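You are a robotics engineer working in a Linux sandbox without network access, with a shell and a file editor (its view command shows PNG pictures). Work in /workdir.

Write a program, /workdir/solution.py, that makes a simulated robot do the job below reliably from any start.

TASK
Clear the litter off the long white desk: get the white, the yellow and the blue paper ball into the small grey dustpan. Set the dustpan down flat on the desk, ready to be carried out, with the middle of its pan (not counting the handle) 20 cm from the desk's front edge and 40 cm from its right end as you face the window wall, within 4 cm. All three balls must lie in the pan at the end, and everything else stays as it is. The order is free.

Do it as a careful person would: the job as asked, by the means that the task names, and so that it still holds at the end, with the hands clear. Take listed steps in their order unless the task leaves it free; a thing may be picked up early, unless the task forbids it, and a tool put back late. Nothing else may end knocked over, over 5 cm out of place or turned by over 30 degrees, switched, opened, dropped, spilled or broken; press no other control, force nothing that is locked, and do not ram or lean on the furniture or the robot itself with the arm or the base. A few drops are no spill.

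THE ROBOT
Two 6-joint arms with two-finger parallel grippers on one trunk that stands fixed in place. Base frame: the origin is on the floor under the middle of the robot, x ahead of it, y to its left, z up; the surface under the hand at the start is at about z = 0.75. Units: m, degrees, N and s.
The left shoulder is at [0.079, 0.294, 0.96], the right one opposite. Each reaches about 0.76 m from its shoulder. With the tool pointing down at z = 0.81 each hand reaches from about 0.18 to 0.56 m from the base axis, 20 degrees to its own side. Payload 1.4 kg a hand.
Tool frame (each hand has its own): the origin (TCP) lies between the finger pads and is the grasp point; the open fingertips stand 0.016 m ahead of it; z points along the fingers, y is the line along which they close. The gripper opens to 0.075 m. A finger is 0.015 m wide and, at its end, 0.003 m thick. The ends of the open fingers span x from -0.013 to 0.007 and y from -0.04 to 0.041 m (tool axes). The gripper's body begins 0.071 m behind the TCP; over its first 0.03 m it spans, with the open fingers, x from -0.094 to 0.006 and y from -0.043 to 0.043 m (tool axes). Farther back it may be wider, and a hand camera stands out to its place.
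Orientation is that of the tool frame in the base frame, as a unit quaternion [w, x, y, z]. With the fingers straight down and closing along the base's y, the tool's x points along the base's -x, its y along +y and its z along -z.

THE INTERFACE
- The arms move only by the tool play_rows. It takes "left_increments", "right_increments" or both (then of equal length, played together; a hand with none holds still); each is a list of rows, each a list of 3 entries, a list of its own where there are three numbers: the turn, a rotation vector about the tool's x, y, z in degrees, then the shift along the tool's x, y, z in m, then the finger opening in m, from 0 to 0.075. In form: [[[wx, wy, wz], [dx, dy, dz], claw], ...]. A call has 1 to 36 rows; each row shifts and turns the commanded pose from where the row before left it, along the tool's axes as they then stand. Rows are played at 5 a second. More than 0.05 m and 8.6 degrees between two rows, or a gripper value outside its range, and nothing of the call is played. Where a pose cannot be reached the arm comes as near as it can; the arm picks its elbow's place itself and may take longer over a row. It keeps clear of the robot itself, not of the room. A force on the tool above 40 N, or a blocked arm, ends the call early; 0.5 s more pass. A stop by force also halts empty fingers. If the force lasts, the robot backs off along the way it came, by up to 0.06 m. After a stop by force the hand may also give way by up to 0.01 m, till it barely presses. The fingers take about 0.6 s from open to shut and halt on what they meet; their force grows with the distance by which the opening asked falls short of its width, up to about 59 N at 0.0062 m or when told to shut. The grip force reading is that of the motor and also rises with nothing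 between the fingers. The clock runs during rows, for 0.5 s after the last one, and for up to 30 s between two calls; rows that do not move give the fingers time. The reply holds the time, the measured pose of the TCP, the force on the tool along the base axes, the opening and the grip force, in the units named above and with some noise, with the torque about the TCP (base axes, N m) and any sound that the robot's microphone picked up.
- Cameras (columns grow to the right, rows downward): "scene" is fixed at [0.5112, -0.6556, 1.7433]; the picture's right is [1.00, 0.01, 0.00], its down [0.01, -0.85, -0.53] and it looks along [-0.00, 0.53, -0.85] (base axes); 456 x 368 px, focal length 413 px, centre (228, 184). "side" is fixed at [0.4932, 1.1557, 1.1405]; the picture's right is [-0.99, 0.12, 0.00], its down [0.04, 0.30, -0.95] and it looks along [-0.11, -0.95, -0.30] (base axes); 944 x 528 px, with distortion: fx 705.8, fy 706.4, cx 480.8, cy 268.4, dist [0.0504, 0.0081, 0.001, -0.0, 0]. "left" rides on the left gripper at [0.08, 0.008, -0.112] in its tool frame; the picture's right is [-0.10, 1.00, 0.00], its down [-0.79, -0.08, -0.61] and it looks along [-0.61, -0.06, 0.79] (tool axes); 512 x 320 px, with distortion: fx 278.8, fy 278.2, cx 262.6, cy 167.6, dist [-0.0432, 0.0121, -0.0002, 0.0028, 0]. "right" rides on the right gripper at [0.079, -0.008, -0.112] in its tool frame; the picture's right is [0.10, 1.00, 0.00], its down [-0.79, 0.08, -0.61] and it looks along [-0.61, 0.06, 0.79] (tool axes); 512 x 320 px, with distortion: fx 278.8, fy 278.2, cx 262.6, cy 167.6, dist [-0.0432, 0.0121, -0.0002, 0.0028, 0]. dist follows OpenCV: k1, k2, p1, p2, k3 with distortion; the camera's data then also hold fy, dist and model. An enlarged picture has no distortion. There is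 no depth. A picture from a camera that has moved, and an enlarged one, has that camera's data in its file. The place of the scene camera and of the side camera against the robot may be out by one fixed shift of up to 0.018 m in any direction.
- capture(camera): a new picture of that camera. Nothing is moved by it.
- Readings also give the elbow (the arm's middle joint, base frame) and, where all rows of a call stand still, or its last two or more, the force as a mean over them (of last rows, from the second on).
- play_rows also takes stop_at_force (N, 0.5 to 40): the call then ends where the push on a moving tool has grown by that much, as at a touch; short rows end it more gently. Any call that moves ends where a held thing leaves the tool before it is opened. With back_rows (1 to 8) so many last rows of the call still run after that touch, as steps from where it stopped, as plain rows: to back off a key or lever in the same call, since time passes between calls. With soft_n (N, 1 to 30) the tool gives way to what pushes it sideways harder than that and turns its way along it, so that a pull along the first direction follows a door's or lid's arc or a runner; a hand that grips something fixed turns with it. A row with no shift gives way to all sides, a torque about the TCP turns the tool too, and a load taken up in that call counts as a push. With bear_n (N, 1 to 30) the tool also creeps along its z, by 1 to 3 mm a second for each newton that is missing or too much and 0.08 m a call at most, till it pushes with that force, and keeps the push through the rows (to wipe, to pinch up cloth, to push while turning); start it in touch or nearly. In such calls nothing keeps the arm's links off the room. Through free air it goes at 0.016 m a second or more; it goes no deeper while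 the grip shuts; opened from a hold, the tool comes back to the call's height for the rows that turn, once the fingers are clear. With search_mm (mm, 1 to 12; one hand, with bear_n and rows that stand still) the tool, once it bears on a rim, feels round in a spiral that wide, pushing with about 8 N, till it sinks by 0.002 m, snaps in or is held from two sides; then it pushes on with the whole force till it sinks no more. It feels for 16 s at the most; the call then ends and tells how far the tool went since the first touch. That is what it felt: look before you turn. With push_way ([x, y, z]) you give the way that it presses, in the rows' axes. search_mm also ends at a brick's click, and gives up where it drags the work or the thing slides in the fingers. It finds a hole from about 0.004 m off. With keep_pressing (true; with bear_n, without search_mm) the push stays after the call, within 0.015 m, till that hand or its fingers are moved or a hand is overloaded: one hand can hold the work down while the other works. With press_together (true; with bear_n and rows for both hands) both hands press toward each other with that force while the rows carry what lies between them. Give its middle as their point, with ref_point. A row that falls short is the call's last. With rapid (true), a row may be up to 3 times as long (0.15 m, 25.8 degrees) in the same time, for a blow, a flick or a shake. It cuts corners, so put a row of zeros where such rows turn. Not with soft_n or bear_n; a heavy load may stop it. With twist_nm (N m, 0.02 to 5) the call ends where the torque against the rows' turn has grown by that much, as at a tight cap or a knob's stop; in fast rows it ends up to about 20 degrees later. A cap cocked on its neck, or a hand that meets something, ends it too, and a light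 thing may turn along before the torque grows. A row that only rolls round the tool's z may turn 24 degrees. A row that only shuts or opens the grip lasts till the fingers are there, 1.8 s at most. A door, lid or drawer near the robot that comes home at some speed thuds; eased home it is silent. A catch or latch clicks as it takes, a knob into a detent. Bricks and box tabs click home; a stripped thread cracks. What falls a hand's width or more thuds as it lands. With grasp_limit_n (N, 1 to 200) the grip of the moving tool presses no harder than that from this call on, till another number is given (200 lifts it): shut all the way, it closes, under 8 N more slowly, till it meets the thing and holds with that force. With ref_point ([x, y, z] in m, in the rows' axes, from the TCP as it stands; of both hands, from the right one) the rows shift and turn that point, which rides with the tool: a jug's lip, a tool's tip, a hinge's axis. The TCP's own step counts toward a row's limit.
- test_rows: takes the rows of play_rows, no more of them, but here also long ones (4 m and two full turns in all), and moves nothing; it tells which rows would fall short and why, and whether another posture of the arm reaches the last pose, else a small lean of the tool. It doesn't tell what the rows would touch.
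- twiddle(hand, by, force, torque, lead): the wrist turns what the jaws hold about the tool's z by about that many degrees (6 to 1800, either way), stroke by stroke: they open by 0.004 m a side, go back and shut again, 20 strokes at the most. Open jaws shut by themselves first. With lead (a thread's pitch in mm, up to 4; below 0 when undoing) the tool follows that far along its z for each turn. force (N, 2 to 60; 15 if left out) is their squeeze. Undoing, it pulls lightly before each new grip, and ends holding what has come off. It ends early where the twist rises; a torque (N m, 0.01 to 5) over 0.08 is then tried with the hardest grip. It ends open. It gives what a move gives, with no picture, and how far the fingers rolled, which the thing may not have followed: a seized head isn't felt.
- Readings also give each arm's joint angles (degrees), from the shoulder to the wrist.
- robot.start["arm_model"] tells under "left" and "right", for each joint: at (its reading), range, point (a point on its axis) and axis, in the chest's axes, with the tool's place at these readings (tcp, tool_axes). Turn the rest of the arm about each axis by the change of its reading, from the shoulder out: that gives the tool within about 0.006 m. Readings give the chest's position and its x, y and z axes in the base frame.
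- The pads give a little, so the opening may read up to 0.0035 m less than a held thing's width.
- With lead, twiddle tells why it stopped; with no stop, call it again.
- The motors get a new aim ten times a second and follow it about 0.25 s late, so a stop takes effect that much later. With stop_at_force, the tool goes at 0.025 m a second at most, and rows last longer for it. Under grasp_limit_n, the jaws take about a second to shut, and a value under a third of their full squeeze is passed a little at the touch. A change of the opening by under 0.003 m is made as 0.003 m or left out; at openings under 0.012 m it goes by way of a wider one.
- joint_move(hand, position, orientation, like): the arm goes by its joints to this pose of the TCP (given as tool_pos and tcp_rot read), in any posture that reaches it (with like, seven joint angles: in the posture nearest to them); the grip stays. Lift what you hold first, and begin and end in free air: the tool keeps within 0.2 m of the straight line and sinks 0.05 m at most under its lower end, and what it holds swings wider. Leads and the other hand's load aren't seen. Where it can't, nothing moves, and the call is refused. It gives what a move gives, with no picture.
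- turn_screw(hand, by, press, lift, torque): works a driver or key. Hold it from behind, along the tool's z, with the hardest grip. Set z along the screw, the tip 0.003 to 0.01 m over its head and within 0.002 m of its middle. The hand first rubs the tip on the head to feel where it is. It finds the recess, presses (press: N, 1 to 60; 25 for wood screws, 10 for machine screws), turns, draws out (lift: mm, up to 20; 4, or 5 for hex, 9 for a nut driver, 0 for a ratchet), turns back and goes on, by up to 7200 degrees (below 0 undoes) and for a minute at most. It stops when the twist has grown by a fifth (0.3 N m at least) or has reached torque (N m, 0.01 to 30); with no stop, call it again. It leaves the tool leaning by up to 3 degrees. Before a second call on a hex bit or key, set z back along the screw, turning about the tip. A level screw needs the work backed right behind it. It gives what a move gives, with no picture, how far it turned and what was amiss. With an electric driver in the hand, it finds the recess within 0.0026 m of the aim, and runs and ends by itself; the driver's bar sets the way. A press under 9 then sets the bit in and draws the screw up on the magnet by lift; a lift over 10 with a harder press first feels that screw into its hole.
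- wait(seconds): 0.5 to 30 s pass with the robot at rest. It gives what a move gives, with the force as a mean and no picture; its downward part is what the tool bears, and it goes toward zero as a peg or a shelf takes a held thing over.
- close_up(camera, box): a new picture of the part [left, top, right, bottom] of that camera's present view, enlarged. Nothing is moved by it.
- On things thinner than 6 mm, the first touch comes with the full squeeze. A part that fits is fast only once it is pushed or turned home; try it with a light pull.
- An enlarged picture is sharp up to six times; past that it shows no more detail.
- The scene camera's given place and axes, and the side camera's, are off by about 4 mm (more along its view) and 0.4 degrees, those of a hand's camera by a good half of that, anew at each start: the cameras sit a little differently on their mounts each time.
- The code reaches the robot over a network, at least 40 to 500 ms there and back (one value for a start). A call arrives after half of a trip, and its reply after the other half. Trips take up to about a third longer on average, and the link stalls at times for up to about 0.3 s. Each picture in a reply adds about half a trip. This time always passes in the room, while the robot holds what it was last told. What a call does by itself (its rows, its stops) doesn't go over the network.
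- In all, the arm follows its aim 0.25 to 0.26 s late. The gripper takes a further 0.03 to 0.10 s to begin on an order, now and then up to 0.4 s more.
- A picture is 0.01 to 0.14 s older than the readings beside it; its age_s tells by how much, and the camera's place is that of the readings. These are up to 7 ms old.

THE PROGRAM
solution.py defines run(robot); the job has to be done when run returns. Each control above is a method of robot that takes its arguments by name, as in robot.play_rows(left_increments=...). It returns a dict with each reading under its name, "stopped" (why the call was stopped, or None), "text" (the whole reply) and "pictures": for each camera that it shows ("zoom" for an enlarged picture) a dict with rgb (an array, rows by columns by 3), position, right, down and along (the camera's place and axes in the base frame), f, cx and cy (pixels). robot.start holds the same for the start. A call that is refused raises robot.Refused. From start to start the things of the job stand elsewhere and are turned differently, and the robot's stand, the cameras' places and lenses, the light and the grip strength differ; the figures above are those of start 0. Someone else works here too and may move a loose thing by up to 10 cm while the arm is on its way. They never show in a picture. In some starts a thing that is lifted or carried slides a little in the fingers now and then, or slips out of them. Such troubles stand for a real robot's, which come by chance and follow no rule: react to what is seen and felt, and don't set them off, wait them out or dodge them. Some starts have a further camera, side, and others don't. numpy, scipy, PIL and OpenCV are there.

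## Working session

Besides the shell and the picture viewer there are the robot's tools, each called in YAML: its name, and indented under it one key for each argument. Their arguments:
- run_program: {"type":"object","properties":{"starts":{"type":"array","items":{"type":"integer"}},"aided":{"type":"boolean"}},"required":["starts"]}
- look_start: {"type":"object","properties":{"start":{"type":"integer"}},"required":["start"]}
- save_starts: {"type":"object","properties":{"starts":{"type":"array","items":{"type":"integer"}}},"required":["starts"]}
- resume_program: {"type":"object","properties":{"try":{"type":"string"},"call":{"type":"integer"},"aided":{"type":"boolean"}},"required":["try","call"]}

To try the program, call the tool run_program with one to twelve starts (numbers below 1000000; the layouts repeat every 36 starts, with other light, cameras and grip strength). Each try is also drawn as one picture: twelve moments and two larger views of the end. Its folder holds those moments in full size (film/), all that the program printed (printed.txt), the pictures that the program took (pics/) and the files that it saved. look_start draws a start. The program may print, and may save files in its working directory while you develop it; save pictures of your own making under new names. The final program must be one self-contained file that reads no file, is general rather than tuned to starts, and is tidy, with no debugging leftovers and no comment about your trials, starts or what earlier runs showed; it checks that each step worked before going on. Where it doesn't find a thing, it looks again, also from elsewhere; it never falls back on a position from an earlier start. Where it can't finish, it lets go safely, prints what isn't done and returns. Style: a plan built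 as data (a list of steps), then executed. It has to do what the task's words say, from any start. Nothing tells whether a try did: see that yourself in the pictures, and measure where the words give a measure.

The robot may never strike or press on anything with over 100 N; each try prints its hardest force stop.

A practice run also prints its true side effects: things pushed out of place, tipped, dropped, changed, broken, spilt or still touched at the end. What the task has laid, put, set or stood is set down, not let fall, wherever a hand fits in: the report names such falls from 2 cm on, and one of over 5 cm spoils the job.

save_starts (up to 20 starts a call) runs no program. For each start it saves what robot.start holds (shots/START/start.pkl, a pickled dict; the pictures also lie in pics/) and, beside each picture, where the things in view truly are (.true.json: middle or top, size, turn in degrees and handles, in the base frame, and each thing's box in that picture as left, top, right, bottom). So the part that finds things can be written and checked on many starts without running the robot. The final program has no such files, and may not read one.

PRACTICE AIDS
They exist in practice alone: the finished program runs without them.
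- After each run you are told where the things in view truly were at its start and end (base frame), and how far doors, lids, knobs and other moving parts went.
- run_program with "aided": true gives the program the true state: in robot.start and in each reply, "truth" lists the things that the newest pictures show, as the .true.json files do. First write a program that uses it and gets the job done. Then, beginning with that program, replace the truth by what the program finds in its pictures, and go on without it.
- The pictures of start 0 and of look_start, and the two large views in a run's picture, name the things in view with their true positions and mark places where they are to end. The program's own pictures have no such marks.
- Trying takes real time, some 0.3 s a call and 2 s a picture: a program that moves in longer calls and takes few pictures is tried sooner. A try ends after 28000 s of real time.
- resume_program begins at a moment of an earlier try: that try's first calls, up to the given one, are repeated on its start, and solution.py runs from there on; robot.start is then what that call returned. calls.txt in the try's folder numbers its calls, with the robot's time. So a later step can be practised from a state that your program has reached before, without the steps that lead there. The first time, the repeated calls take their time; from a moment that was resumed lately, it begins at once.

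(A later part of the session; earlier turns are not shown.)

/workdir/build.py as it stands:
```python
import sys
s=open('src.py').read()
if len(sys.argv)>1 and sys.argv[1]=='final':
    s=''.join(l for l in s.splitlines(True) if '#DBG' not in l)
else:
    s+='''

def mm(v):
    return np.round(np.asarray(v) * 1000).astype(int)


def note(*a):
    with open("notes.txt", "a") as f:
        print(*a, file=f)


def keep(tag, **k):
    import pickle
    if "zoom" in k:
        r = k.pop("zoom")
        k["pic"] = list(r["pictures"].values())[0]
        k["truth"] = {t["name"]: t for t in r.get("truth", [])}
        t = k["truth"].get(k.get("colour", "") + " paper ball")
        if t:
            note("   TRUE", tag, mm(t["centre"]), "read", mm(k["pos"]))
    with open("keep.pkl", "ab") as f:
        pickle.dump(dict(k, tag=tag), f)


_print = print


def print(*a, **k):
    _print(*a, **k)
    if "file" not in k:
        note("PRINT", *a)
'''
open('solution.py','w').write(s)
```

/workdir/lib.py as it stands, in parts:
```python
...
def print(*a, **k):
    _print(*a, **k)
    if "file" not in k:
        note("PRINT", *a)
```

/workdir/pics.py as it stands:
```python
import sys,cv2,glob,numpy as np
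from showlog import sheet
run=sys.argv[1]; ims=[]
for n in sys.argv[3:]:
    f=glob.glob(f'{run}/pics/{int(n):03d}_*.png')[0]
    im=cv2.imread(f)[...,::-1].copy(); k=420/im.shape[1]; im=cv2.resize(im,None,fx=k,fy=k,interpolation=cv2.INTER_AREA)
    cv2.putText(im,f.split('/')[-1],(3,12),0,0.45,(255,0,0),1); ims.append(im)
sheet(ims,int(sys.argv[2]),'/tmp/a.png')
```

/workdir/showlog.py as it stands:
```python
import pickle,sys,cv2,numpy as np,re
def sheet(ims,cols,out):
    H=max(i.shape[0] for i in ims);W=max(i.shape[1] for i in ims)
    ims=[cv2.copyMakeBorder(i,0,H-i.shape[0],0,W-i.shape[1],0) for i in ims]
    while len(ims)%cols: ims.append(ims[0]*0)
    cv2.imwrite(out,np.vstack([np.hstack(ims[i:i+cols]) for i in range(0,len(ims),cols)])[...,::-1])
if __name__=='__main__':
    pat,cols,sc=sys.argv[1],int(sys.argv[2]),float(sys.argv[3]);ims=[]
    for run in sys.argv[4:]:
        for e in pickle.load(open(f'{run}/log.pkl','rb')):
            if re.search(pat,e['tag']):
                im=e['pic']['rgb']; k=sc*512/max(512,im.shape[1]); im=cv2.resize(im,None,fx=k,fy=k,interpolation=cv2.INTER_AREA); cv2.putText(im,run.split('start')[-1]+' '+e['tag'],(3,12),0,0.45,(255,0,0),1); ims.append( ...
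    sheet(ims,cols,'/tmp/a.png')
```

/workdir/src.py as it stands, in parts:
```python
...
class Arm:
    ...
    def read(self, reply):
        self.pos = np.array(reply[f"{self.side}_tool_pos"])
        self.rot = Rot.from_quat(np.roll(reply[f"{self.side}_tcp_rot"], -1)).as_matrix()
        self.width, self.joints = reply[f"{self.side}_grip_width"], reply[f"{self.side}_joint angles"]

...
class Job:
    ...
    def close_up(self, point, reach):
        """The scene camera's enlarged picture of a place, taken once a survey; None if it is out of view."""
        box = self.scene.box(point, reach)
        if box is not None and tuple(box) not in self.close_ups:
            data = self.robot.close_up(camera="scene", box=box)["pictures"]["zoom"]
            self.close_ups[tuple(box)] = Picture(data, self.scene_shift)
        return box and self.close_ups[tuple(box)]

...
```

run_program:
  starts: [3612,3613,3614,3615,3616,3617,3618,3619,3620,3621,3622,3623]

```text
start 3612: the program ran to its end; ended at 199 s after 100 calls; force stops 0; side effects: none; picture: runs/027_start3612/film.png
truly, at the start (base frame, m): white paper ball middle [0.565, 0.268, 0.766], turned 83.0 degrees; dustpan top [0.56, -0.132, 0.755], turned -6.0 degrees; yellow paper ball middle [0.599, 0.073, 0.766], turned -150.0 degrees; blue paper ball middle [0.687, 0.172, 0.766], turned 6.0 degrees; small dustpan middle [0.522, -0.128, 0.782], turned -6.0 degrees; long desk top top [0.57, 0.03, 0.75], turned -90.0 degrees; yellow dust cloth middle [0.565, 0.415, 0.751], its own corners [[0.461, 0.504, 0.751], [0.474, 0.317, 0.751], [0.66, 0.335, 0.758], [0.649, 0.519, 0.751]], 96% lying open; spray cleaner trigger middle [0.696, 0.378, 0.975], turned to -0.0 degrees (shut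 0.0, open 20.0)
truly, at the end (base frame, m): white paper ball middle [0.468, -0.136, 0.77], turned 32.0 degrees; dustpan top [0.409, -0.15, 0.755], turned 91.0 degrees; yellow paper ball middle [0.405, -0.152, 0.77], turned 180.0 degrees; blue paper ball middle [0.343, -0.108, 0.769], turned -9.0 degrees; small dustpan middle [0.41, -0.188, 0.782], turned 91.0 degrees; long desk top top [0.57, 0.03, 0.75], turned -90.0 degrees; yellow dust cloth middle [0.565, 0.415, 0.751], its own corners [[0.461, 0.504, 0.751], [0.474, 0.317, 0.751], [0.66, 0.335, 0.758], [0.649, 0.519, 0.751]], 96% lying open
truly, parts that move: spray cleaner trigger turns from 0 (shut) to 20 (open) degrees: -0 at the start, -0 to -0 on the way, -0 at the end; desk fan speed dial turns from 0 (shut) to 120 (open) degrees: 0 at the start, 0 to 0 on the way, 0 at the end; desk lamp switch slides from 0 (shut) to 2 (open) mm: -0 at the start, -0 to -0 on the way, -0 at the end; desk fan vanes turns from 0 (shut) to 180 (open) degrees: 0 at the start, 0 to 0 on the way, 0 at the end
Done.

start 3613: the program ran to its end; ended at 177 s after 102 calls; force stops 0; side effects: none; picture: runs/027_start3613/film.png
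truly, at the start (base frame, m): white paper ball middle [0.395, 0.118, 0.766], turned 49.0 degrees; dustpan top [0.61, -0.192, 0.755], turned 90.0 degrees; yellow paper ball middle [0.472, 0.031, 0.766], turned -100.0 degrees; blue paper ball middle [0.53, 0.06, 0.766], turned 178.0 degrees; small dustpan middle [0.61, -0.23, 0.782], turned 90.0 degrees; long desk top top [0.57, -0.02, 0.75], turned -90.0 degrees; sponge middle [0.66, 0.21, 0.766]; yellow dust cloth middle [0.565, 0.365, 0.751], its own corners [[0.461, 0.454, 0.751], [0.474, 0.267, 0.751], [0.66, 0.285, 0.758], [0.649, 0.469, 0.751]], 96% lying open; spray cleaner trigger middle [0.696, 0.327, 0.975], turned to -0.0 degrees (shut 0.0, open 20.0)
truly, at the end (base frame, m): white paper ball middle [0.457, -0.193, 0.77], turned 7.0 degrees; dustpan top [0.393, -0.211, 0.755], turned 90.0 degrees; yellow paper ball middle [0.399, -0.205, 0.767], turned -45.0 degrees; blue paper ball middle [0.344, -0.19, 0.77], turned 133.0 degrees; small dustpan middle [0.393, -0.249, 0.782], turned 90.0 degrees; long desk top top [0.57, -0.02, 0.75], turned -90.0 degrees; yellow dust cloth middle [0.565, 0.365, 0.751], its own corners [[0.461, 0.454, 0.751], [0.474, 0.267, 0.751], [0.66, 0.285, 0.758], [0.649, 0.469, 0.751]], 96% lying open
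truly, parts that move: spray cleaner trigger turns from 0 (shut) to 20 (open) degrees: -0 at the start, -0 to -0 on the way, -0 at the end; desk fan speed dial turns from 0 (shut) to 120 (open) degrees: 0 at the start, 0 to 0 on the way, 0 at the end; desk fan vanes turns from 0 (shut) to 180 (open) degrees: 0 at the start, 0 to 0 on the way, 0 at the end; desk lamp switch slides from 0 (shut) to 2 (open) mm: -0 at the start, -0 to -0 on the way, -0 at the end
Setback: stopped in row 4 (left hand): the held thing left the tool; the commanded pose is now the measured one
Done.

start 3614: the program ran to its end; ended at 179 s after 101 calls; force stops 0; side effects: none; picture: runs/027_start3614/film.png
truly, at the start (base frame, m): white paper ball middle [0.517, 0.233, 0.766], turned -109.0 degrees; dustpan top [0.61, -0.092, 0.755], turned 90.0 degrees; yellow paper ball middle [0.6, 0.138, 0.766], turned -118.0 degrees; blue paper ball middle [0.625, 0.2, 0.766], turned -95.0 degrees; small dustpan middle [0.61, -0.13, 0.782], turned 90.0 degrees; long desk top top [0.57, 0.08, 0.75], turned -90.0 degrees; yellow dust cloth middle [0.565, 0.465, 0.751], its own corners [[0.461, 0.554, 0.751], [0.474, 0.367, 0.751], [0.66, 0.385, 0.758], [0.649, 0.569, 0.751]], 96% lying open
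truly, at the end (base frame, m): white paper ball middle [0.446, -0.123, 0.769], turned -144.0 degrees; dustpan top [0.402, -0.103, 0.755], turned 91.0 degrees; yellow paper ball middle [0.382, -0.123, 0.769], turned -155.0 degrees; blue paper ball middle [0.336, -0.101, 0.77], turned -139.0 degrees; small dustpan middle [0.403, -0.141, 0.782], turned 91.0 degrees; long desk top top [0.57, 0.08, 0.75], turned -90.0 degrees; yellow dust cloth middle [0.565, 0.465, 0.751], its own corners [[0.461, 0.554, 0.751], [0.474, 0.367, 0.751], [0.66, 0.385, 0.758], [0.649, 0.569, 0.751]], 96% lying open
truly, parts that move: desk fan speed dial turns from 0 (shut) to 120 (open) degrees: 0 at the start, 0 to 0 on the way, 0 at the end; desk fan vanes turns from 0 (shut) to 180 (open) degrees: 0 at the start, 0 to 0 on the way, 0 at the end; desk lamp switch slides from 0 (shut) to 2 (open) mm: -0 at the start, -0 to -0 on the way, -0 at the end; spray cleaner trigger turns from 0 (shut) to 20 (open) degrees: -0 at the start, -0 to -0 on the way, -0 at the end
Done.

start 3615: the program ran to its end; ended at 162 s after 97 calls; force stops 0; side effects: none; picture: runs/027_start3615/film.png
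truly, at the start (base frame, m): white paper ball middle [0.557, 0.073, 0.766], turned 162.0 degrees; dustpan top [0.543, -0.215, 0.755], turned 2.0 degrees; yellow paper ball middle [0.626, -0.005, 0.766], turned 68.0 degrees; blue paper ball middle [0.667, 0.058, 0.766], turned -88.0 degrees; small dustpan middle [0.505, -0.217, 0.782], turned 2.0 degrees; long desk top top [0.62, -0.02, 0.75], turned -90.0 degrees; yellow dust cloth middle [0.615, 0.365, 0.751], its own corners [[0.511, 0.454, 0.751], [0.524, 0.267, 0.751], [0.71, 0.285, 0.758], [0.699, 0.469, 0.751]], 96% lying open
truly, at the end (base frame, m): white paper ball middle [0.493, -0.2, 0.77], turned 143.0 degrees; dustpan top [0.439, -0.21, 0.755], turned 90.0 degrees; yellow paper ball middle [0.417, -0.223, 0.77], turned 49.0 degrees; blue paper ball middle [0.373, -0.185, 0.77], turned -121.0 degrees; small dustpan middle [0.439, -0.247, 0.782], turned 90.0 degrees; long desk top top [0.62, -0.02, 0.75], turned -90.0 degrees
truly, parts that move: desk fan speed dial turns from 0 (shut) to 120 (open) degrees: 0 at the start, 0 to 0 on the way, 0 at the end; desk fan vanes turns from 0 (shut) to 180 (open) degrees: 0 at the start, 0 to 0 on the way, 0 at the end; spray cleaner trigger turns from 0 (shut) to 20 (open) degrees: -0 at the start, -0 to -0 on the way, -0 at the end; desk lamp switch slides from 0 (shut) to 2 (open) mm: -0 at the start, -0 to -0 on the way, -0 at the end
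Done.

start 3616: the program ran to its end; ended at 165 s after 98 calls; force stops 0; side effects: none; picture: runs/027_start3616/film.png
truly, at the start (base frame, m): white paper ball middle [0.482, 0.246, 0.766], turned -95.0 degrees; dustpan top [0.519, -0.075, 0.755], turned 0.0 degrees; yellow paper ball middle [0.575, 0.156, 0.766], turned -4.0 degrees; blue paper ball middle [0.665, 0.215, 0.766], turned -148.0 degrees; small dustpan middle [0.481, -0.075, 0.782], turned 0.0 degrees; long desk top top [0.57, 0.08, 0.75], turned -90.0 degrees; yellow dust cloth middle [0.565, 0.465, 0.751], its own corners [[0.461, 0.554, 0.751], [0.474, 0.367, 0.751], [0.66, 0.385, 0.758], [0.649, 0.569, 0.751]], 96% lying open
truly, at the end (base frame, m): white paper ball middle [0.437, -0.098, 0.77], turned -132.0 degrees; dustpan top [0.389, -0.109, 0.755], turned 91.0 degrees; yellow paper ball middle [0.381, -0.115, 0.77], turned -41.0 degrees; blue paper ball middle [0.32, -0.075, 0.77], turned 162.0 degrees; small dustpan middle [0.39, -0.147, 0.782], turned 91.0 degrees; long desk top top [0.57, 0.08, 0.75], turned -90.0 degrees; yellow dust cloth middle [0.565, 0.465, 0.751], its own corners [[0.461, 0.554, 0.751], [0.474, 0.367, 0.751], [0.66, 0.385, 0.758], [0.649, 0.569, 0.751]], 96% lying open
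truly, parts that move: desk fan speed dial turns from 0 (shut) to 120 (open) degrees: 0 at the start, 0 to 0 on the way, 0 at the end; desk fan vanes turns from 0 (shut) to 180 (open) degrees: 0 at the start, 0 to 0 on the way, 0 at the end; spray cleaner trigger turns from 0 (shut) to 20 (open) degrees: -0 at the start, -0 to -0 on the way, -0 at the end; desk lamp switch slides from 0 (shut) to 2 (open) mm: -0 at the start, -0 to -0 on the way, -0 at the end
Done.

start 3617: the program ran to its end; ended at 165 s after 97 calls; force stops 0; side effects: none; picture: runs/027_start3617/film.png
truly, at the start (base frame, m): white paper ball middle [0.493, 0.162, 0.766], turned -39.0 degrees; dustpan top [0.61, -0.142, 0.755], turned 90.0 degrees; yellow paper ball middle [0.564, 0.047, 0.766], turned -16.0 degrees; blue paper ball middle [0.618, 0.094, 0.766], turned -94.0 degrees; small dustpan middle [0.61, -0.18, 0.782], turned 90.0 degrees; long desk top top [0.57, 0.03, 0.75], turned -90.0 degrees; yellow dust cloth middle [0.565, 0.415, 0.751], its own corners [[0.461, 0.504, 0.751], [0.474, 0.317, 0.751], [0.66, 0.335, 0.758], [0.649, 0.519, 0.751]], 96% lying open; spray cleaner trigger middle [0.696, 0.377, 0.975], turned to -0.0 degrees (shut 0.0, open 20.0)
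truly, at the end (base frame, m): white paper ball middle [0.445, -0.176, 0.769], turned -70.0 degrees; dustpan top [0.396, -0.163, 0.755], turned 89.0 degrees; yellow paper ball middle [0.383, -0.183, 0.769], turned -41.0 degrees; blue paper ball middle [0.329, -0.145, 0.77], turned -129.0 degrees; small dustpan middle [0.395, -0.201, 0.782], turned 89.0 degrees; long desk top top [0.57, 0.03, 0.75], turned -90.0 degrees; yellow dust cloth middle [0.565, 0.415, 0.751], its own corners [[0.461, 0.504, 0.751], [0.474, 0.317, 0.751], [0.66, 0.335, 0.758], [0.649, 0.519, 0.751]], 96% lying open
truly, parts that move: spray cleaner trigger turns from 0 (shut) to 20 (open) degrees: -0 at the start, -0 to -0 on the way, -0 at the end; desk fan speed dial turns from 0 (shut) to 120 (open) degrees: 0 at the start, 0 to 0 on the way, 0 at the end; desk fan vanes turns from 0 (shut) to 180 (open) degrees: 0 at the start, 0 to 0 on the way, 0 at the end; desk lamp switch slides from 0 (shut) to 2 (open) mm: -0 at the start, -0 to -0 on the way, -0 at the end
Done.

start 3618: the program ran to its end; ended at 158 s after 102 calls; force stops 0; side effects: none; picture: runs/027_start3618/film.png
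truly, at the start (base frame, m): white paper ball middle [0.453, 0.131, 0.766], turned -119.0 degrees; dustpan top [0.547, -0.213, 0.755], turned -1.0 degrees; yellow paper ball middle [0.61, 0.047, 0.766], turned 127.0 degrees; blue paper ball middle [0.482, 0.205, 0.766], turned 101.0 degrees; small dustpan middle [0.509, -0.212, 0.782], turned -1.0 degrees; long desk top top [0.57, 0.03, 0.75], turned -90.0 degrees; yellow dust cloth middle [0.565, 0.415, 0.751], its own corners [[0.461, 0.504, 0.751], [0.474, 0.317, 0.751], [0.66, 0.335, 0.758], [0.649, 0.519, 0.751]], 96% lying open; spray cleaner trigger middle [0.696, 0.377, 0.975], turned to -0.0 degrees (shut 0.0, open 20.0)
truly, at the end (base frame, m): white paper ball middle [0.445, -0.161, 0.77], turned -138.0 degrees; dustpan top [0.395, -0.161, 0.755], turned 90.0 degrees; yellow paper ball middle [0.337, -0.139, 0.77], turned 89.0 degrees; blue paper ball middle [0.39, -0.18, 0.769], turned 61.0 degrees; small dustpan middle [0.395, -0.199, 0.782], turned 90.0 degrees; long desk top top [0.57, 0.03, 0.75], turned -90.0 degrees; yellow dust cloth middle [0.565, 0.415, 0.751], its own corners [[0.461, 0.504, 0.751], [0.474, 0.317, 0.751], [0.66, 0.335, 0.758], [0.649, 0.519, 0.751]], 96% lying open
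truly, parts that move: spray cleaner trigger turns from 0 (shut) to 20 (open) degrees: -0 at the start, -0 to -0 on the way, -0 at the end; desk fan speed dial turns from 0 (shut) to 120 (open) degrees: 0 at the start, 0 to 0 on the way, 0 at the end; desk fan vanes turns from 0 (shut) to 180 (open) degrees: 0 at the start, 0 to 0 on the way, 0 at the end; desk lamp switch slides from 0 (shut) to 2 (open) mm: -0 at the start, -0 to -0 on the way, -0 at the end
Done.

start 3619: the program ran to its end; ended at 265 s after 139 calls; force stops 0; side effects: none; picture: runs/027_start3619/film.png
truly, at the start (base frame, m): white paper ball middle [0.482, 0.153, 0.766], turned 20.0 degrees; dustpan top [0.521, -0.181, 0.755], turned 6.0 degrees; yellow paper ball middle [0.545, 0.025, 0.766], turned -130.0 degrees; blue paper ball middle [0.676, 0.096, 0.766], turned -17.0 degrees; small dustpan middle [0.483, -0.185, 0.782], turned 6.0 degrees; long desk top top [0.57, -0.02, 0.75], turned -90.0 degrees; yellow dust cloth middle [0.565, 0.365, 0.751], its own corners [[0.461, 0.454, 0.751], [0.474, 0.267, 0.751], [0.66, 0.285, 0.758], [0.649, 0.469, 0.751]], 96% lying open; spray cleaner trigger middle [0.696, 0.327, 0.975], turned to -0.0 degrees (shut 0.0, open 20.0)
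truly, at the end (base frame, m): white paper ball middle [0.458, -0.197, 0.77], turned -83.0 degrees; dustpan top [0.391, -0.195, 0.755], turned 90.0 degrees; yellow paper ball middle [0.39, -0.199, 0.77], turned -159.0 degrees; blue paper ball middle [0.343, -0.157, 0.769], turned -72.0 degrees; small dustpan middle [0.391, -0.233, 0.782], turned 90.0 degrees; long desk top top [0.57, -0.02, 0.75], turned -90.0 degrees; yellow dust cloth middle [0.565, 0.365, 0.751], its own corners [[0.461, 0.454, 0.751], [0.474, 0.267, 0.751], [0.66, 0.285, 0.758], [0.649, 0.469, 0.751]], 96% lying open
truly, parts that move: spray cleaner trigger turns from 0 (shut) to 20 (open) degrees: -0 at the start, -0 to -0 on the way, -0 at the end; desk fan speed dial turns from 0 (shut) to 120 (open) degrees: 0 at the start, 0 to 0 on the way, 0 at the end; desk fan vanes turns from 0 (shut) to 180 (open) degrees: 0 at the start, 0 to 0 on the way, 0 at the end; desk lamp switch slides from 0 (shut) to 2 (open) mm: -0 at the start, -0 to -0 on the way, -0 at the end
Setback: the fingers missed the white ball
Setback: the fingers missed the white ball
Done.

start 3620: the program ran to its end; ended at 150 s after 98 calls; force stops 0; side effects: none; picture: runs/027_start3620/film.png
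truly, at the start (base frame, m): white paper ball middle [0.474, 0.104, 0.766], turned -49.0 degrees; dustpan top [0.52, -0.208, 0.755], turned 79.0 degrees; yellow paper ball middle [0.566, 0.017, 0.766], turned 70.0 degrees; blue paper ball middle [0.551, 0.196, 0.766], turned -162.0 degrees; small dustpan middle [0.513, -0.245, 0.782], turned 79.0 degrees; long desk top top [0.57, 0.03, 0.75], turned -90.0 degrees
truly, at the end (base frame, m): white paper ball middle [0.458, -0.145, 0.77], turned -64.0 degrees; dustpan top [0.405, -0.147, 0.755], turned 90.0 degrees; yellow paper ball middle [0.347, -0.123, 0.77], turned 42.0 degrees; blue paper ball middle [0.397, -0.148, 0.77], turned 135.0 degrees; small dustpan middle [0.405, -0.185, 0.782], turned 90.0 degrees; long desk top top [0.57, 0.03, 0.75], turned -90.0 degrees; yellow dust cloth middle [0.565, 0.415, 0.751], its own corners [[0.461, 0.504, 0.751], [0.474, 0.317, 0.751], [0.66, 0.335, 0.758], [0.649, 0.519, 0.751]], 96% lying open
truly, parts that move: desk fan speed dial turns from 0 (shut) to 120 (open) degrees: 0 at the start, 0 to 0 on the way, 0 at the end; desk fan vanes turns from 0 (shut) to 180 (open) degrees: 0 at the start, 0 to 0 on the way, 0 at the end; spray cleaner trigger turns from 0 (shut) to 20 (open) degrees: -0 at the start, -0 to -0 on the way, -0 at the end; desk lamp switch slides from 0 (shut) to 2 (open) mm: -0 at the start, -0 to -0 on the way, -0 at the end; blue chest top drawer slides from 0 (shut) to 280 (open) mm: 0 at the start, 0 to 0 on the way, 0 at the end
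Done.

start 3621: the program ran to its end; ended at 212 s after 121 calls; force stops 0; side effects: none; picture: runs/027_start3621/film.png
truly, at the start (base frame, m): white paper ball middle [0.527, 0.213, 0.766], turned -150.0 degrees; dustpan top [0.66, -0.092, 0.755], turned 90.0 degrees; yellow paper ball middle [0.672, 0.117, 0.766], turned -76.0 degrees; blue paper ball middle [0.664, 0.193, 0.766], turned 48.0 degrees; small dustpan middle [0.66, -0.13, 0.782], turned 90.0 degrees; long desk top top [0.62, 0.08, 0.75], turned -90.0 degrees; yellow dust cloth middle [0.615, 0.465, 0.751], its own corners [[0.511, 0.554, 0.751], [0.524, 0.367, 0.751], [0.71, 0.385, 0.758], [0.699, 0.569, 0.751]], 96% lying open
truly, at the end (base frame, m): white paper ball middle [0.513, -0.107, 0.769], turned 148.0 degrees; dustpan top [0.458, -0.1, 0.755], turned 89.0 degrees; yellow paper ball middle [0.397, -0.082, 0.768], turned -79.0 degrees; blue paper ball middle [0.448, -0.104, 0.77], turned 10.0 degrees; small dustpan middle [0.458, -0.138, 0.782], turned 89.0 degrees; long desk top top [0.62, 0.08, 0.75], turned -90.0 degrees; yellow dust cloth middle [0.615, 0.465, 0.751], its own corners [[0.511, 0.554, 0.751], [0.524, 0.367, 0.751], [0.71, 0.385, 0.758], [0.699, 0.569, 0.751]], 96% lying open
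truly, parts that move: desk fan speed dial turns from 0 (shut) to 120 (open) degrees: 0 at the start, 0 to 0 on the way, 0 at the end; desk fan vanes turns from 0 (shut) to 180 (open) degrees: 0 at the start, 0 to 0 on the way, 0 at the end; spray cleaner trigger turns from 0 (shut) to 20 (open) degrees: -0 at the start, -0 to -0 on the way, -0 at the end; desk lamp switch slides from 0 (shut) to 2 (open) mm: -0 at the start, -0 to -0 on the way, -0 at the end
Setback: stopped in row 8 (left hand): the held thing left the tool; the commanded pose is now the measured one
Done.

start 3622: the program ran to its end; ended at 196 s after 100 calls; force stops 0; side effects: none; picture: runs/027_start3622/film.png
truly, at the start (base frame, m): white paper ball middle [0.529, 0.234, 0.766], turned 69.0 degrees; dustpan top [0.61, -0.142, 0.755], turned 90.0 degrees; yellow paper ball middle [0.624, 0.103, 0.766], turned 46.0 degrees; blue paper ball middle [0.556, 0.131, 0.766], turned 105.0 degrees; small dustpan middle [0.61, -0.18, 0.782], turned 90.0 degrees; long desk top top [0.57, 0.03, 0.75], turned -90.0 degrees; yellow dust cloth middle [0.565, 0.415, 0.751], its own corners [[0.461, 0.504, 0.751], [0.474, 0.317, 0.751], [0.66, 0.335, 0.758], [0.649, 0.519, 0.751]], 96% lying open; spray cleaner trigger middle [0.696, 0.377, 0.975], turned to -0.0 degrees (shut 0.0, open 20.0)
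truly, at the end (base frame, m): white paper ball middle [0.447, -0.146, 0.77], turned 27.0 degrees; dustpan top [0.395, -0.151, 0.755], turned 91.0 degrees; yellow paper ball middle [0.336, -0.125, 0.77], turned 13.0 degrees; blue paper ball middle [0.388, -0.155, 0.77], turned 70.0 degrees; small dustpan middle [0.396, -0.189, 0.782], turned 91.0 degrees; long desk top top [0.57, 0.03, 0.75], turned -90.0 degrees; yellow dust cloth middle [0.565, 0.415, 0.751], its own corners [[0.461, 0.504, 0.751], [0.474, 0.317, 0.751], [0.66, 0.335, 0.758], [0.649, 0.519, 0.751]], 96% lying open
truly, parts that move: spray cleaner trigger turns from 0 (shut) to 20 (open) degrees: -0 at the start, -0 to -0 on the way, -0 at the end; desk fan speed dial turns from 0 (shut) to 120 (open) degrees: 0 at the start, 0 to 0 on the way, 0 at the end; desk fan vanes turns from 0 (shut) to 180 (open) degrees: 0 at the start, 0 to 0 on the way, 0 at the end; desk lamp switch slides from 0 (shut) to 2 (open) mm: -0 at the start, -0 to -0 on the way, -0 at the end
Done.

start 3623: the program ran to its end; ended at 205 s after 101 calls; force stops 0; side effects: none; picture: runs/027_start3623/film.png
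truly, at the start (base frame, m): white paper ball middle [0.493, 0.223, 0.766], turned 130.0 degrees; dustpan top [0.535, -0.183, 0.755], turned -10.0 degrees; yellow paper ball middle [0.577, 0.098, 0.766], turned 83.0 degrees; blue paper ball middle [0.646, 0.113, 0.766], turned -174.0 degrees; small dustpan middle [0.498, -0.176, 0.782], turned -10.0 degrees; long desk top top [0.57, 0.03, 0.75], turned -90.0 degrees; yellow dust cloth middle [0.565, 0.415, 0.751], its own corners [[0.461, 0.504, 0.751], [0.474, 0.317, 0.751], [0.66, 0.335, 0.758], [0.649, 0.519, 0.751]], 96% lying open; spray cleaner trigger middle [0.696, 0.377, 0.975], turned to -0.0 degrees (shut 0.0, open 20.0)
truly, at the end (base frame, m): white paper ball middle [0.467, -0.152, 0.77], turned 92.0 degrees; dustpan top [0.406, -0.155, 0.755], turned 88.0 degrees; yellow paper ball middle [0.411, -0.163, 0.77], turned 51.0 degrees; blue paper ball middle [0.341, -0.121, 0.769], turned 136.0 degrees; small dustpan middle [0.404, -0.193, 0.782], turned 88.0 degrees; long desk top top [0.57, 0.03, 0.75], turned -90.0 degrees; yellow dust cloth middle [0.565, 0.415, 0.751], its own corners [[0.461, 0.504, 0.751], [0.474, 0.317, 0.751], [0.66, 0.335, 0.758], [0.649, 0.519, 0.751]], 96% lying open
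truly, parts that move: spray cleaner trigger turns from 0 (shut) to 20 (open) degrees: -0 at the start, -0 to -0 on the way, -0 at the end; desk fan speed dial turns from 0 (shut) to 120 (open) degrees: 0 at the start, 0 to 0 on the way, 0 at the end; desk lamp switch slides from 0 (shut) to 2 (open) mm: -0 at the start, -0 to -0 on the way, -0 at the end; desk fan vanes turns from 0 (shut) to 180 (open) degrees: 0 at the start, 0 to 0 on the way, 0 at the end
Done.
```

```bash
cd /workdir; ls runs/027_start3619/pics/*.png | xargs -n1 basename | tr '\n' ' '; awk '{printf "%s:%s:%s ", $1,$2,substr($4,1,4)}' runs/027_start3619/calls.txt | cut -d' ' -f28-90
```

```text
000_left.png 000_right.png 000_scene.png 000_side.png 008_scene.png 009_zoom.png 010_zoom.png 013_right.png 015_right.png 035_scene.png 036_zoom.png 037_zoom.png 040_left.png 042_left.png 045_left.png 047_left.png 059_scene.png 060_zoom.png 061_zoom.png 064_left.png 066_left.png 069_left.png 071_left.png 083_scene.png 084_zoom.png 085_zoom.png 088_left.png 090_left.png 092_left.png 095_left.png 101_scene.png 111_scene.png 112_zoom.png 113_zoom.png 115_left.png 118_left.png 120_left.png 122_left.png 128_scene.png 138_scene.png 139_zoom.png 140_zoom.png 142_left.png 145_left.png 147_left.png 149_left.png 155_scene.png 166_scene.png 167_zoom.png 28:54.2:capt 29:55.4:clos 30:57.1:clos 31:61.6:play 32:62.0:capt 33:64.8:play 34:65.2:capt 35:67.5:play 36:67.9:capt 37:70.3:play 38:70.7:capt 39:73.2:play 40:78.1:play 41:79.9:wait 42:81.4:play 43:83.5:play 44:84.9:play 45:88.0:play 46:89.1:join 47:89.4:capt 48:90.7:clos 49:92.5:clos 50:96.7:play 51:97.1:capt 52:99.9:play 53:100.2:capt 54:102.5:play 55:102.9:capt 56:105.5:play 57:105.9:capt 58:108.3:play 59:113.2:play 60:115.1:wait 61:116.5:play 62:118.6:play 63:120.1:play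 64:123.0:play 65:124.0:join 66:124.4:capt 67:125.6:clos 68:127.4:clos 69:131.9:play 70:132.3:capt 71:135.1:play 72:135.5:capt 73:137.7:play 74:138.1:capt 75:140.8:play 76:141.2:capt 77:143.6:play 78:146.5:play 79:148.3:play 80:150.8:play 81:151.2:capt 82:155.0:play 83:157.9:play 84:159.3:play 85:161.4:play 86:163.0:play 87:167.3:play 88:168.4:join 89:168.7:capt 90:169.9:clos
```

```bash
cd /workdir; python pics.py runs/027_start3619 3 37 45 47 61 69 71 85 92 95
```

```text
(no output)
```

View /tmp/a.png

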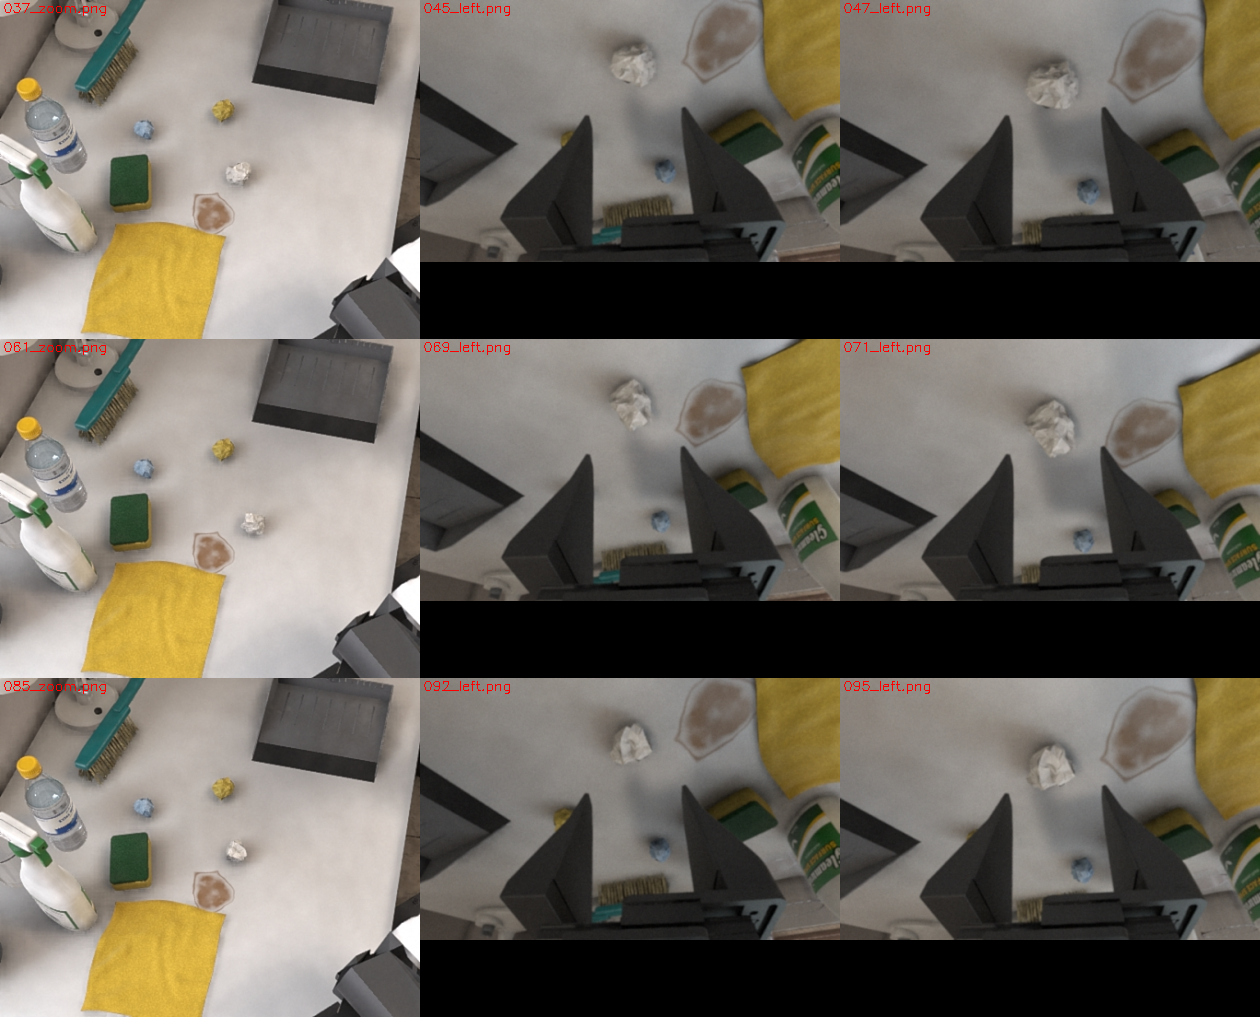

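```bash
cd /workdir; cp solution.py final_v4.py; cat > solution.py <<'E'
import numpy as np
def run(robot):
    print(robot.start["left_tool_pos"], robot.start["left_contact_force"])
    r = robot.capture(camera="left")
    print([t["centre"] for t in r.get("truth", []) if t["name"].startswith("white paper")])
    robot.close_up(camera="side", box=[380, 180, 620, 330]) if "side" in robot.start.get("pictures", {}) else None
    for w in (0.045, 0.036, 0.028, 0.018):
        r = robot.play_rows(left_increments=[[[0, 0, 0], [0, 0, 0], w]] * 2, grasp_limit_n=15)
        print(w, r["left_tool_pos"], r["left_grip_width"], r["stopped"])
        r = robot.capture(camera="left")
        print([t["centre"] for t in r.get("truth", []) if t["name"].startswith("white paper")])
E
```

```text
(no output)
```

resume_program:
  try: "runs/027_start3619"
  call: 39
  aided: true

```text
start 3619: the program ran to its end; ended at 83 s after 9 calls; force stops 0; side effects: none; picture: runs/028_start3619/film.png
truly, at the start (base frame, m): white paper ball middle [0.482, 0.153, 0.766], turned 20.0 degrees; dustpan top [0.521, -0.181, 0.755], turned 6.0 degrees; yellow paper ball middle [0.545, 0.025, 0.766], turned -130.0 degrees; blue paper ball middle [0.676, 0.096, 0.766], turned -17.0 degrees; small dustpan middle [0.483, -0.185, 0.782], turned 6.0 degrees; long desk top top [0.57, -0.02, 0.75], turned -90.0 degrees; yellow dust cloth middle [0.565, 0.365, 0.751], its own corners [[0.461, 0.454, 0.751], [0.474, 0.267, 0.751], [0.66, 0.285, 0.758], [0.649, 0.469, 0.751]], 96% lying open; spray cleaner trigger middle [0.696, 0.327, 0.975], turned to -0.0 degrees (shut 0.0, open 20.0)
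truly, at the end (base frame, m): white paper ball middle [0.454, 0.172, 0.767], turned -16.0 degrees; dustpan top [0.394, -0.193, 0.755], turned 90.0 degrees; yellow paper ball middle [0.545, 0.025, 0.766], turned -130.0 degrees; blue paper ball middle [0.676, 0.096, 0.766], turned -17.0 degrees; small dustpan middle [0.394, -0.231, 0.782], turned 90.0 degrees; sponge middle [0.66, 0.21, 0.766]; yellow dust cloth middle [0.565, 0.365, 0.751], its own corners [[0.461, 0.454, 0.751], [0.474, 0.267, 0.751], [0.66, 0.285, 0.758], [0.649, 0.469, 0.751]], 96% lying open; spray cleaner middle [0.73, 0.315, 0.885], turned -20.0 degrees; water bottle middle [0.79, 0.18, 0.856], turned -90.0 degrees; spray cleaner trigger middle [0.696, 0.327, 0.975], turned to -0.0 degrees (shut 0.0, open 20.0); lid middle [0.79, 0.18, 0.96], turned -90.0 degrees; hand brush middle [0.785, -0.08, 0.789], turned 82.0 degrees; tumbler middle [0.85, 0.26, 0.796], turned -90.0 degrees
truly, parts that move: spray cleaner trigger turns from 0 (shut) to 20 (open) degrees: -0 at the start, -0 to -0 on the way, -0 at the end; desk fan speed dial turns from 0 (shut) to 120 (open) degrees: 0 at the start, 0 to 0 on the way, 0 at the end; desk fan vanes turns from 0 (shut) to 180 (open) degrees: 0 at the start, 0 to 0 on the way, 0 at the end
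[0.4799, 0.1506, 0.7704] [-1.1, -0.5, 1.0]
[[0.482, 0.153, 0.766]]
0.045 [0.4807, 0.1505, 0.7695] 0.0465 None
[[0.483, 0.155, 0.766]]
0.036 [0.4805, 0.1506, 0.7691] 0.0374 None
[[0.459, 0.165, 0.767]]
0.028 [0.4809, 0.1507, 0.7692] 0.0287 None
[[0.459, 0.166, 0.767]]
0.018 [0.4806, 0.1511, 0.7685] 0.0213 None
[[0.454, 0.172, 0.767]]
```

resume_program:
  try: "runs/027_start3619"
  call: 58
  aided: true

```text
start 3619: the program ran to its end; ended at 118 s after 9 calls; force stops 0; side effects: desk wad is still touched; picture: runs/029_start3619/film.png
truly, at the start (base frame, m): white paper ball middle [0.482, 0.153, 0.766], turned 20.0 degrees; dustpan top [0.521, -0.181, 0.755], turned 6.0 degrees; yellow paper ball middle [0.545, 0.025, 0.766], turned -130.0 degrees; blue paper ball middle [0.676, 0.096, 0.766], turned -17.0 degrees; small dustpan middle [0.483, -0.185, 0.782], turned 6.0 degrees; long desk top top [0.57, -0.02, 0.75], turned -90.0 degrees; yellow dust cloth middle [0.565, 0.365, 0.751], its own corners [[0.461, 0.454, 0.751], [0.474, 0.267, 0.751], [0.66, 0.285, 0.758], [0.649, 0.469, 0.751]], 96% lying open; spray cleaner trigger middle [0.696, 0.327, 0.975], turned to -0.0 degrees (shut 0.0, open 20.0)
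truly, at the end (base frame, m): white paper ball middle [0.457, 0.169, 0.767], turned 18.0 degrees; dustpan top [0.394, -0.193, 0.755], turned 90.0 degrees; yellow paper ball middle [0.545, 0.025, 0.766], turned -130.0 degrees; blue paper ball middle [0.676, 0.096, 0.766], turned -17.0 degrees; small dustpan middle [0.394, -0.231, 0.782], turned 90.0 degrees; sponge middle [0.66, 0.21, 0.766]; yellow dust cloth middle [0.565, 0.365, 0.751], its own corners [[0.461, 0.454, 0.751], [0.474, 0.267, 0.751], [0.66, 0.285, 0.758], [0.649, 0.469, 0.751]], 96% lying open; spray cleaner middle [0.73, 0.315, 0.885], turned -20.0 degrees; water bottle middle [0.79, 0.18, 0.856], turned -90.0 degrees; spray cleaner trigger middle [0.696, 0.327, 0.975], turned to -0.0 degrees (shut 0.0, open 20.0); lid middle [0.79, 0.18, 0.96], turned -90.0 degrees; hand brush middle [0.785, -0.08, 0.789], turned 82.0 degrees; tumbler middle [0.85, 0.26, 0.796], turned -90.0 degrees
truly, parts that move: spray cleaner trigger turns from 0 (shut) to 20 (open) degrees: -0 at the start, -0 to -0 on the way, -0 at the end
[0.4479, 0.1665, 0.7686] [-0.8, 0.1, 1.3]
[[0.452, 0.169, 0.767]]
0.045 [0.4475, 0.1656, 0.7678] 0.0462 None
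[[0.454, 0.171, 0.767]]
0.036 [0.4478, 0.1653, 0.7678] 0.0374 None
[[0.456, 0.169, 0.767]]
0.028 [0.4477, 0.165, 0.7678] 0.0283 None
[[0.457, 0.169, 0.767]]
0.018 [0.448, 0.1654, 0.7679] 0.0238 None
[[0.457, 0.169, 0.767]]
```

```bash
cd /workdir && python build.py final && cmp solution.py final_v4.py && wc solution.py && python -c "import ast;ast.parse(open('solution.py').read());print('ok')"
```

```text
  789  4720 39759 solution.py
ok
```

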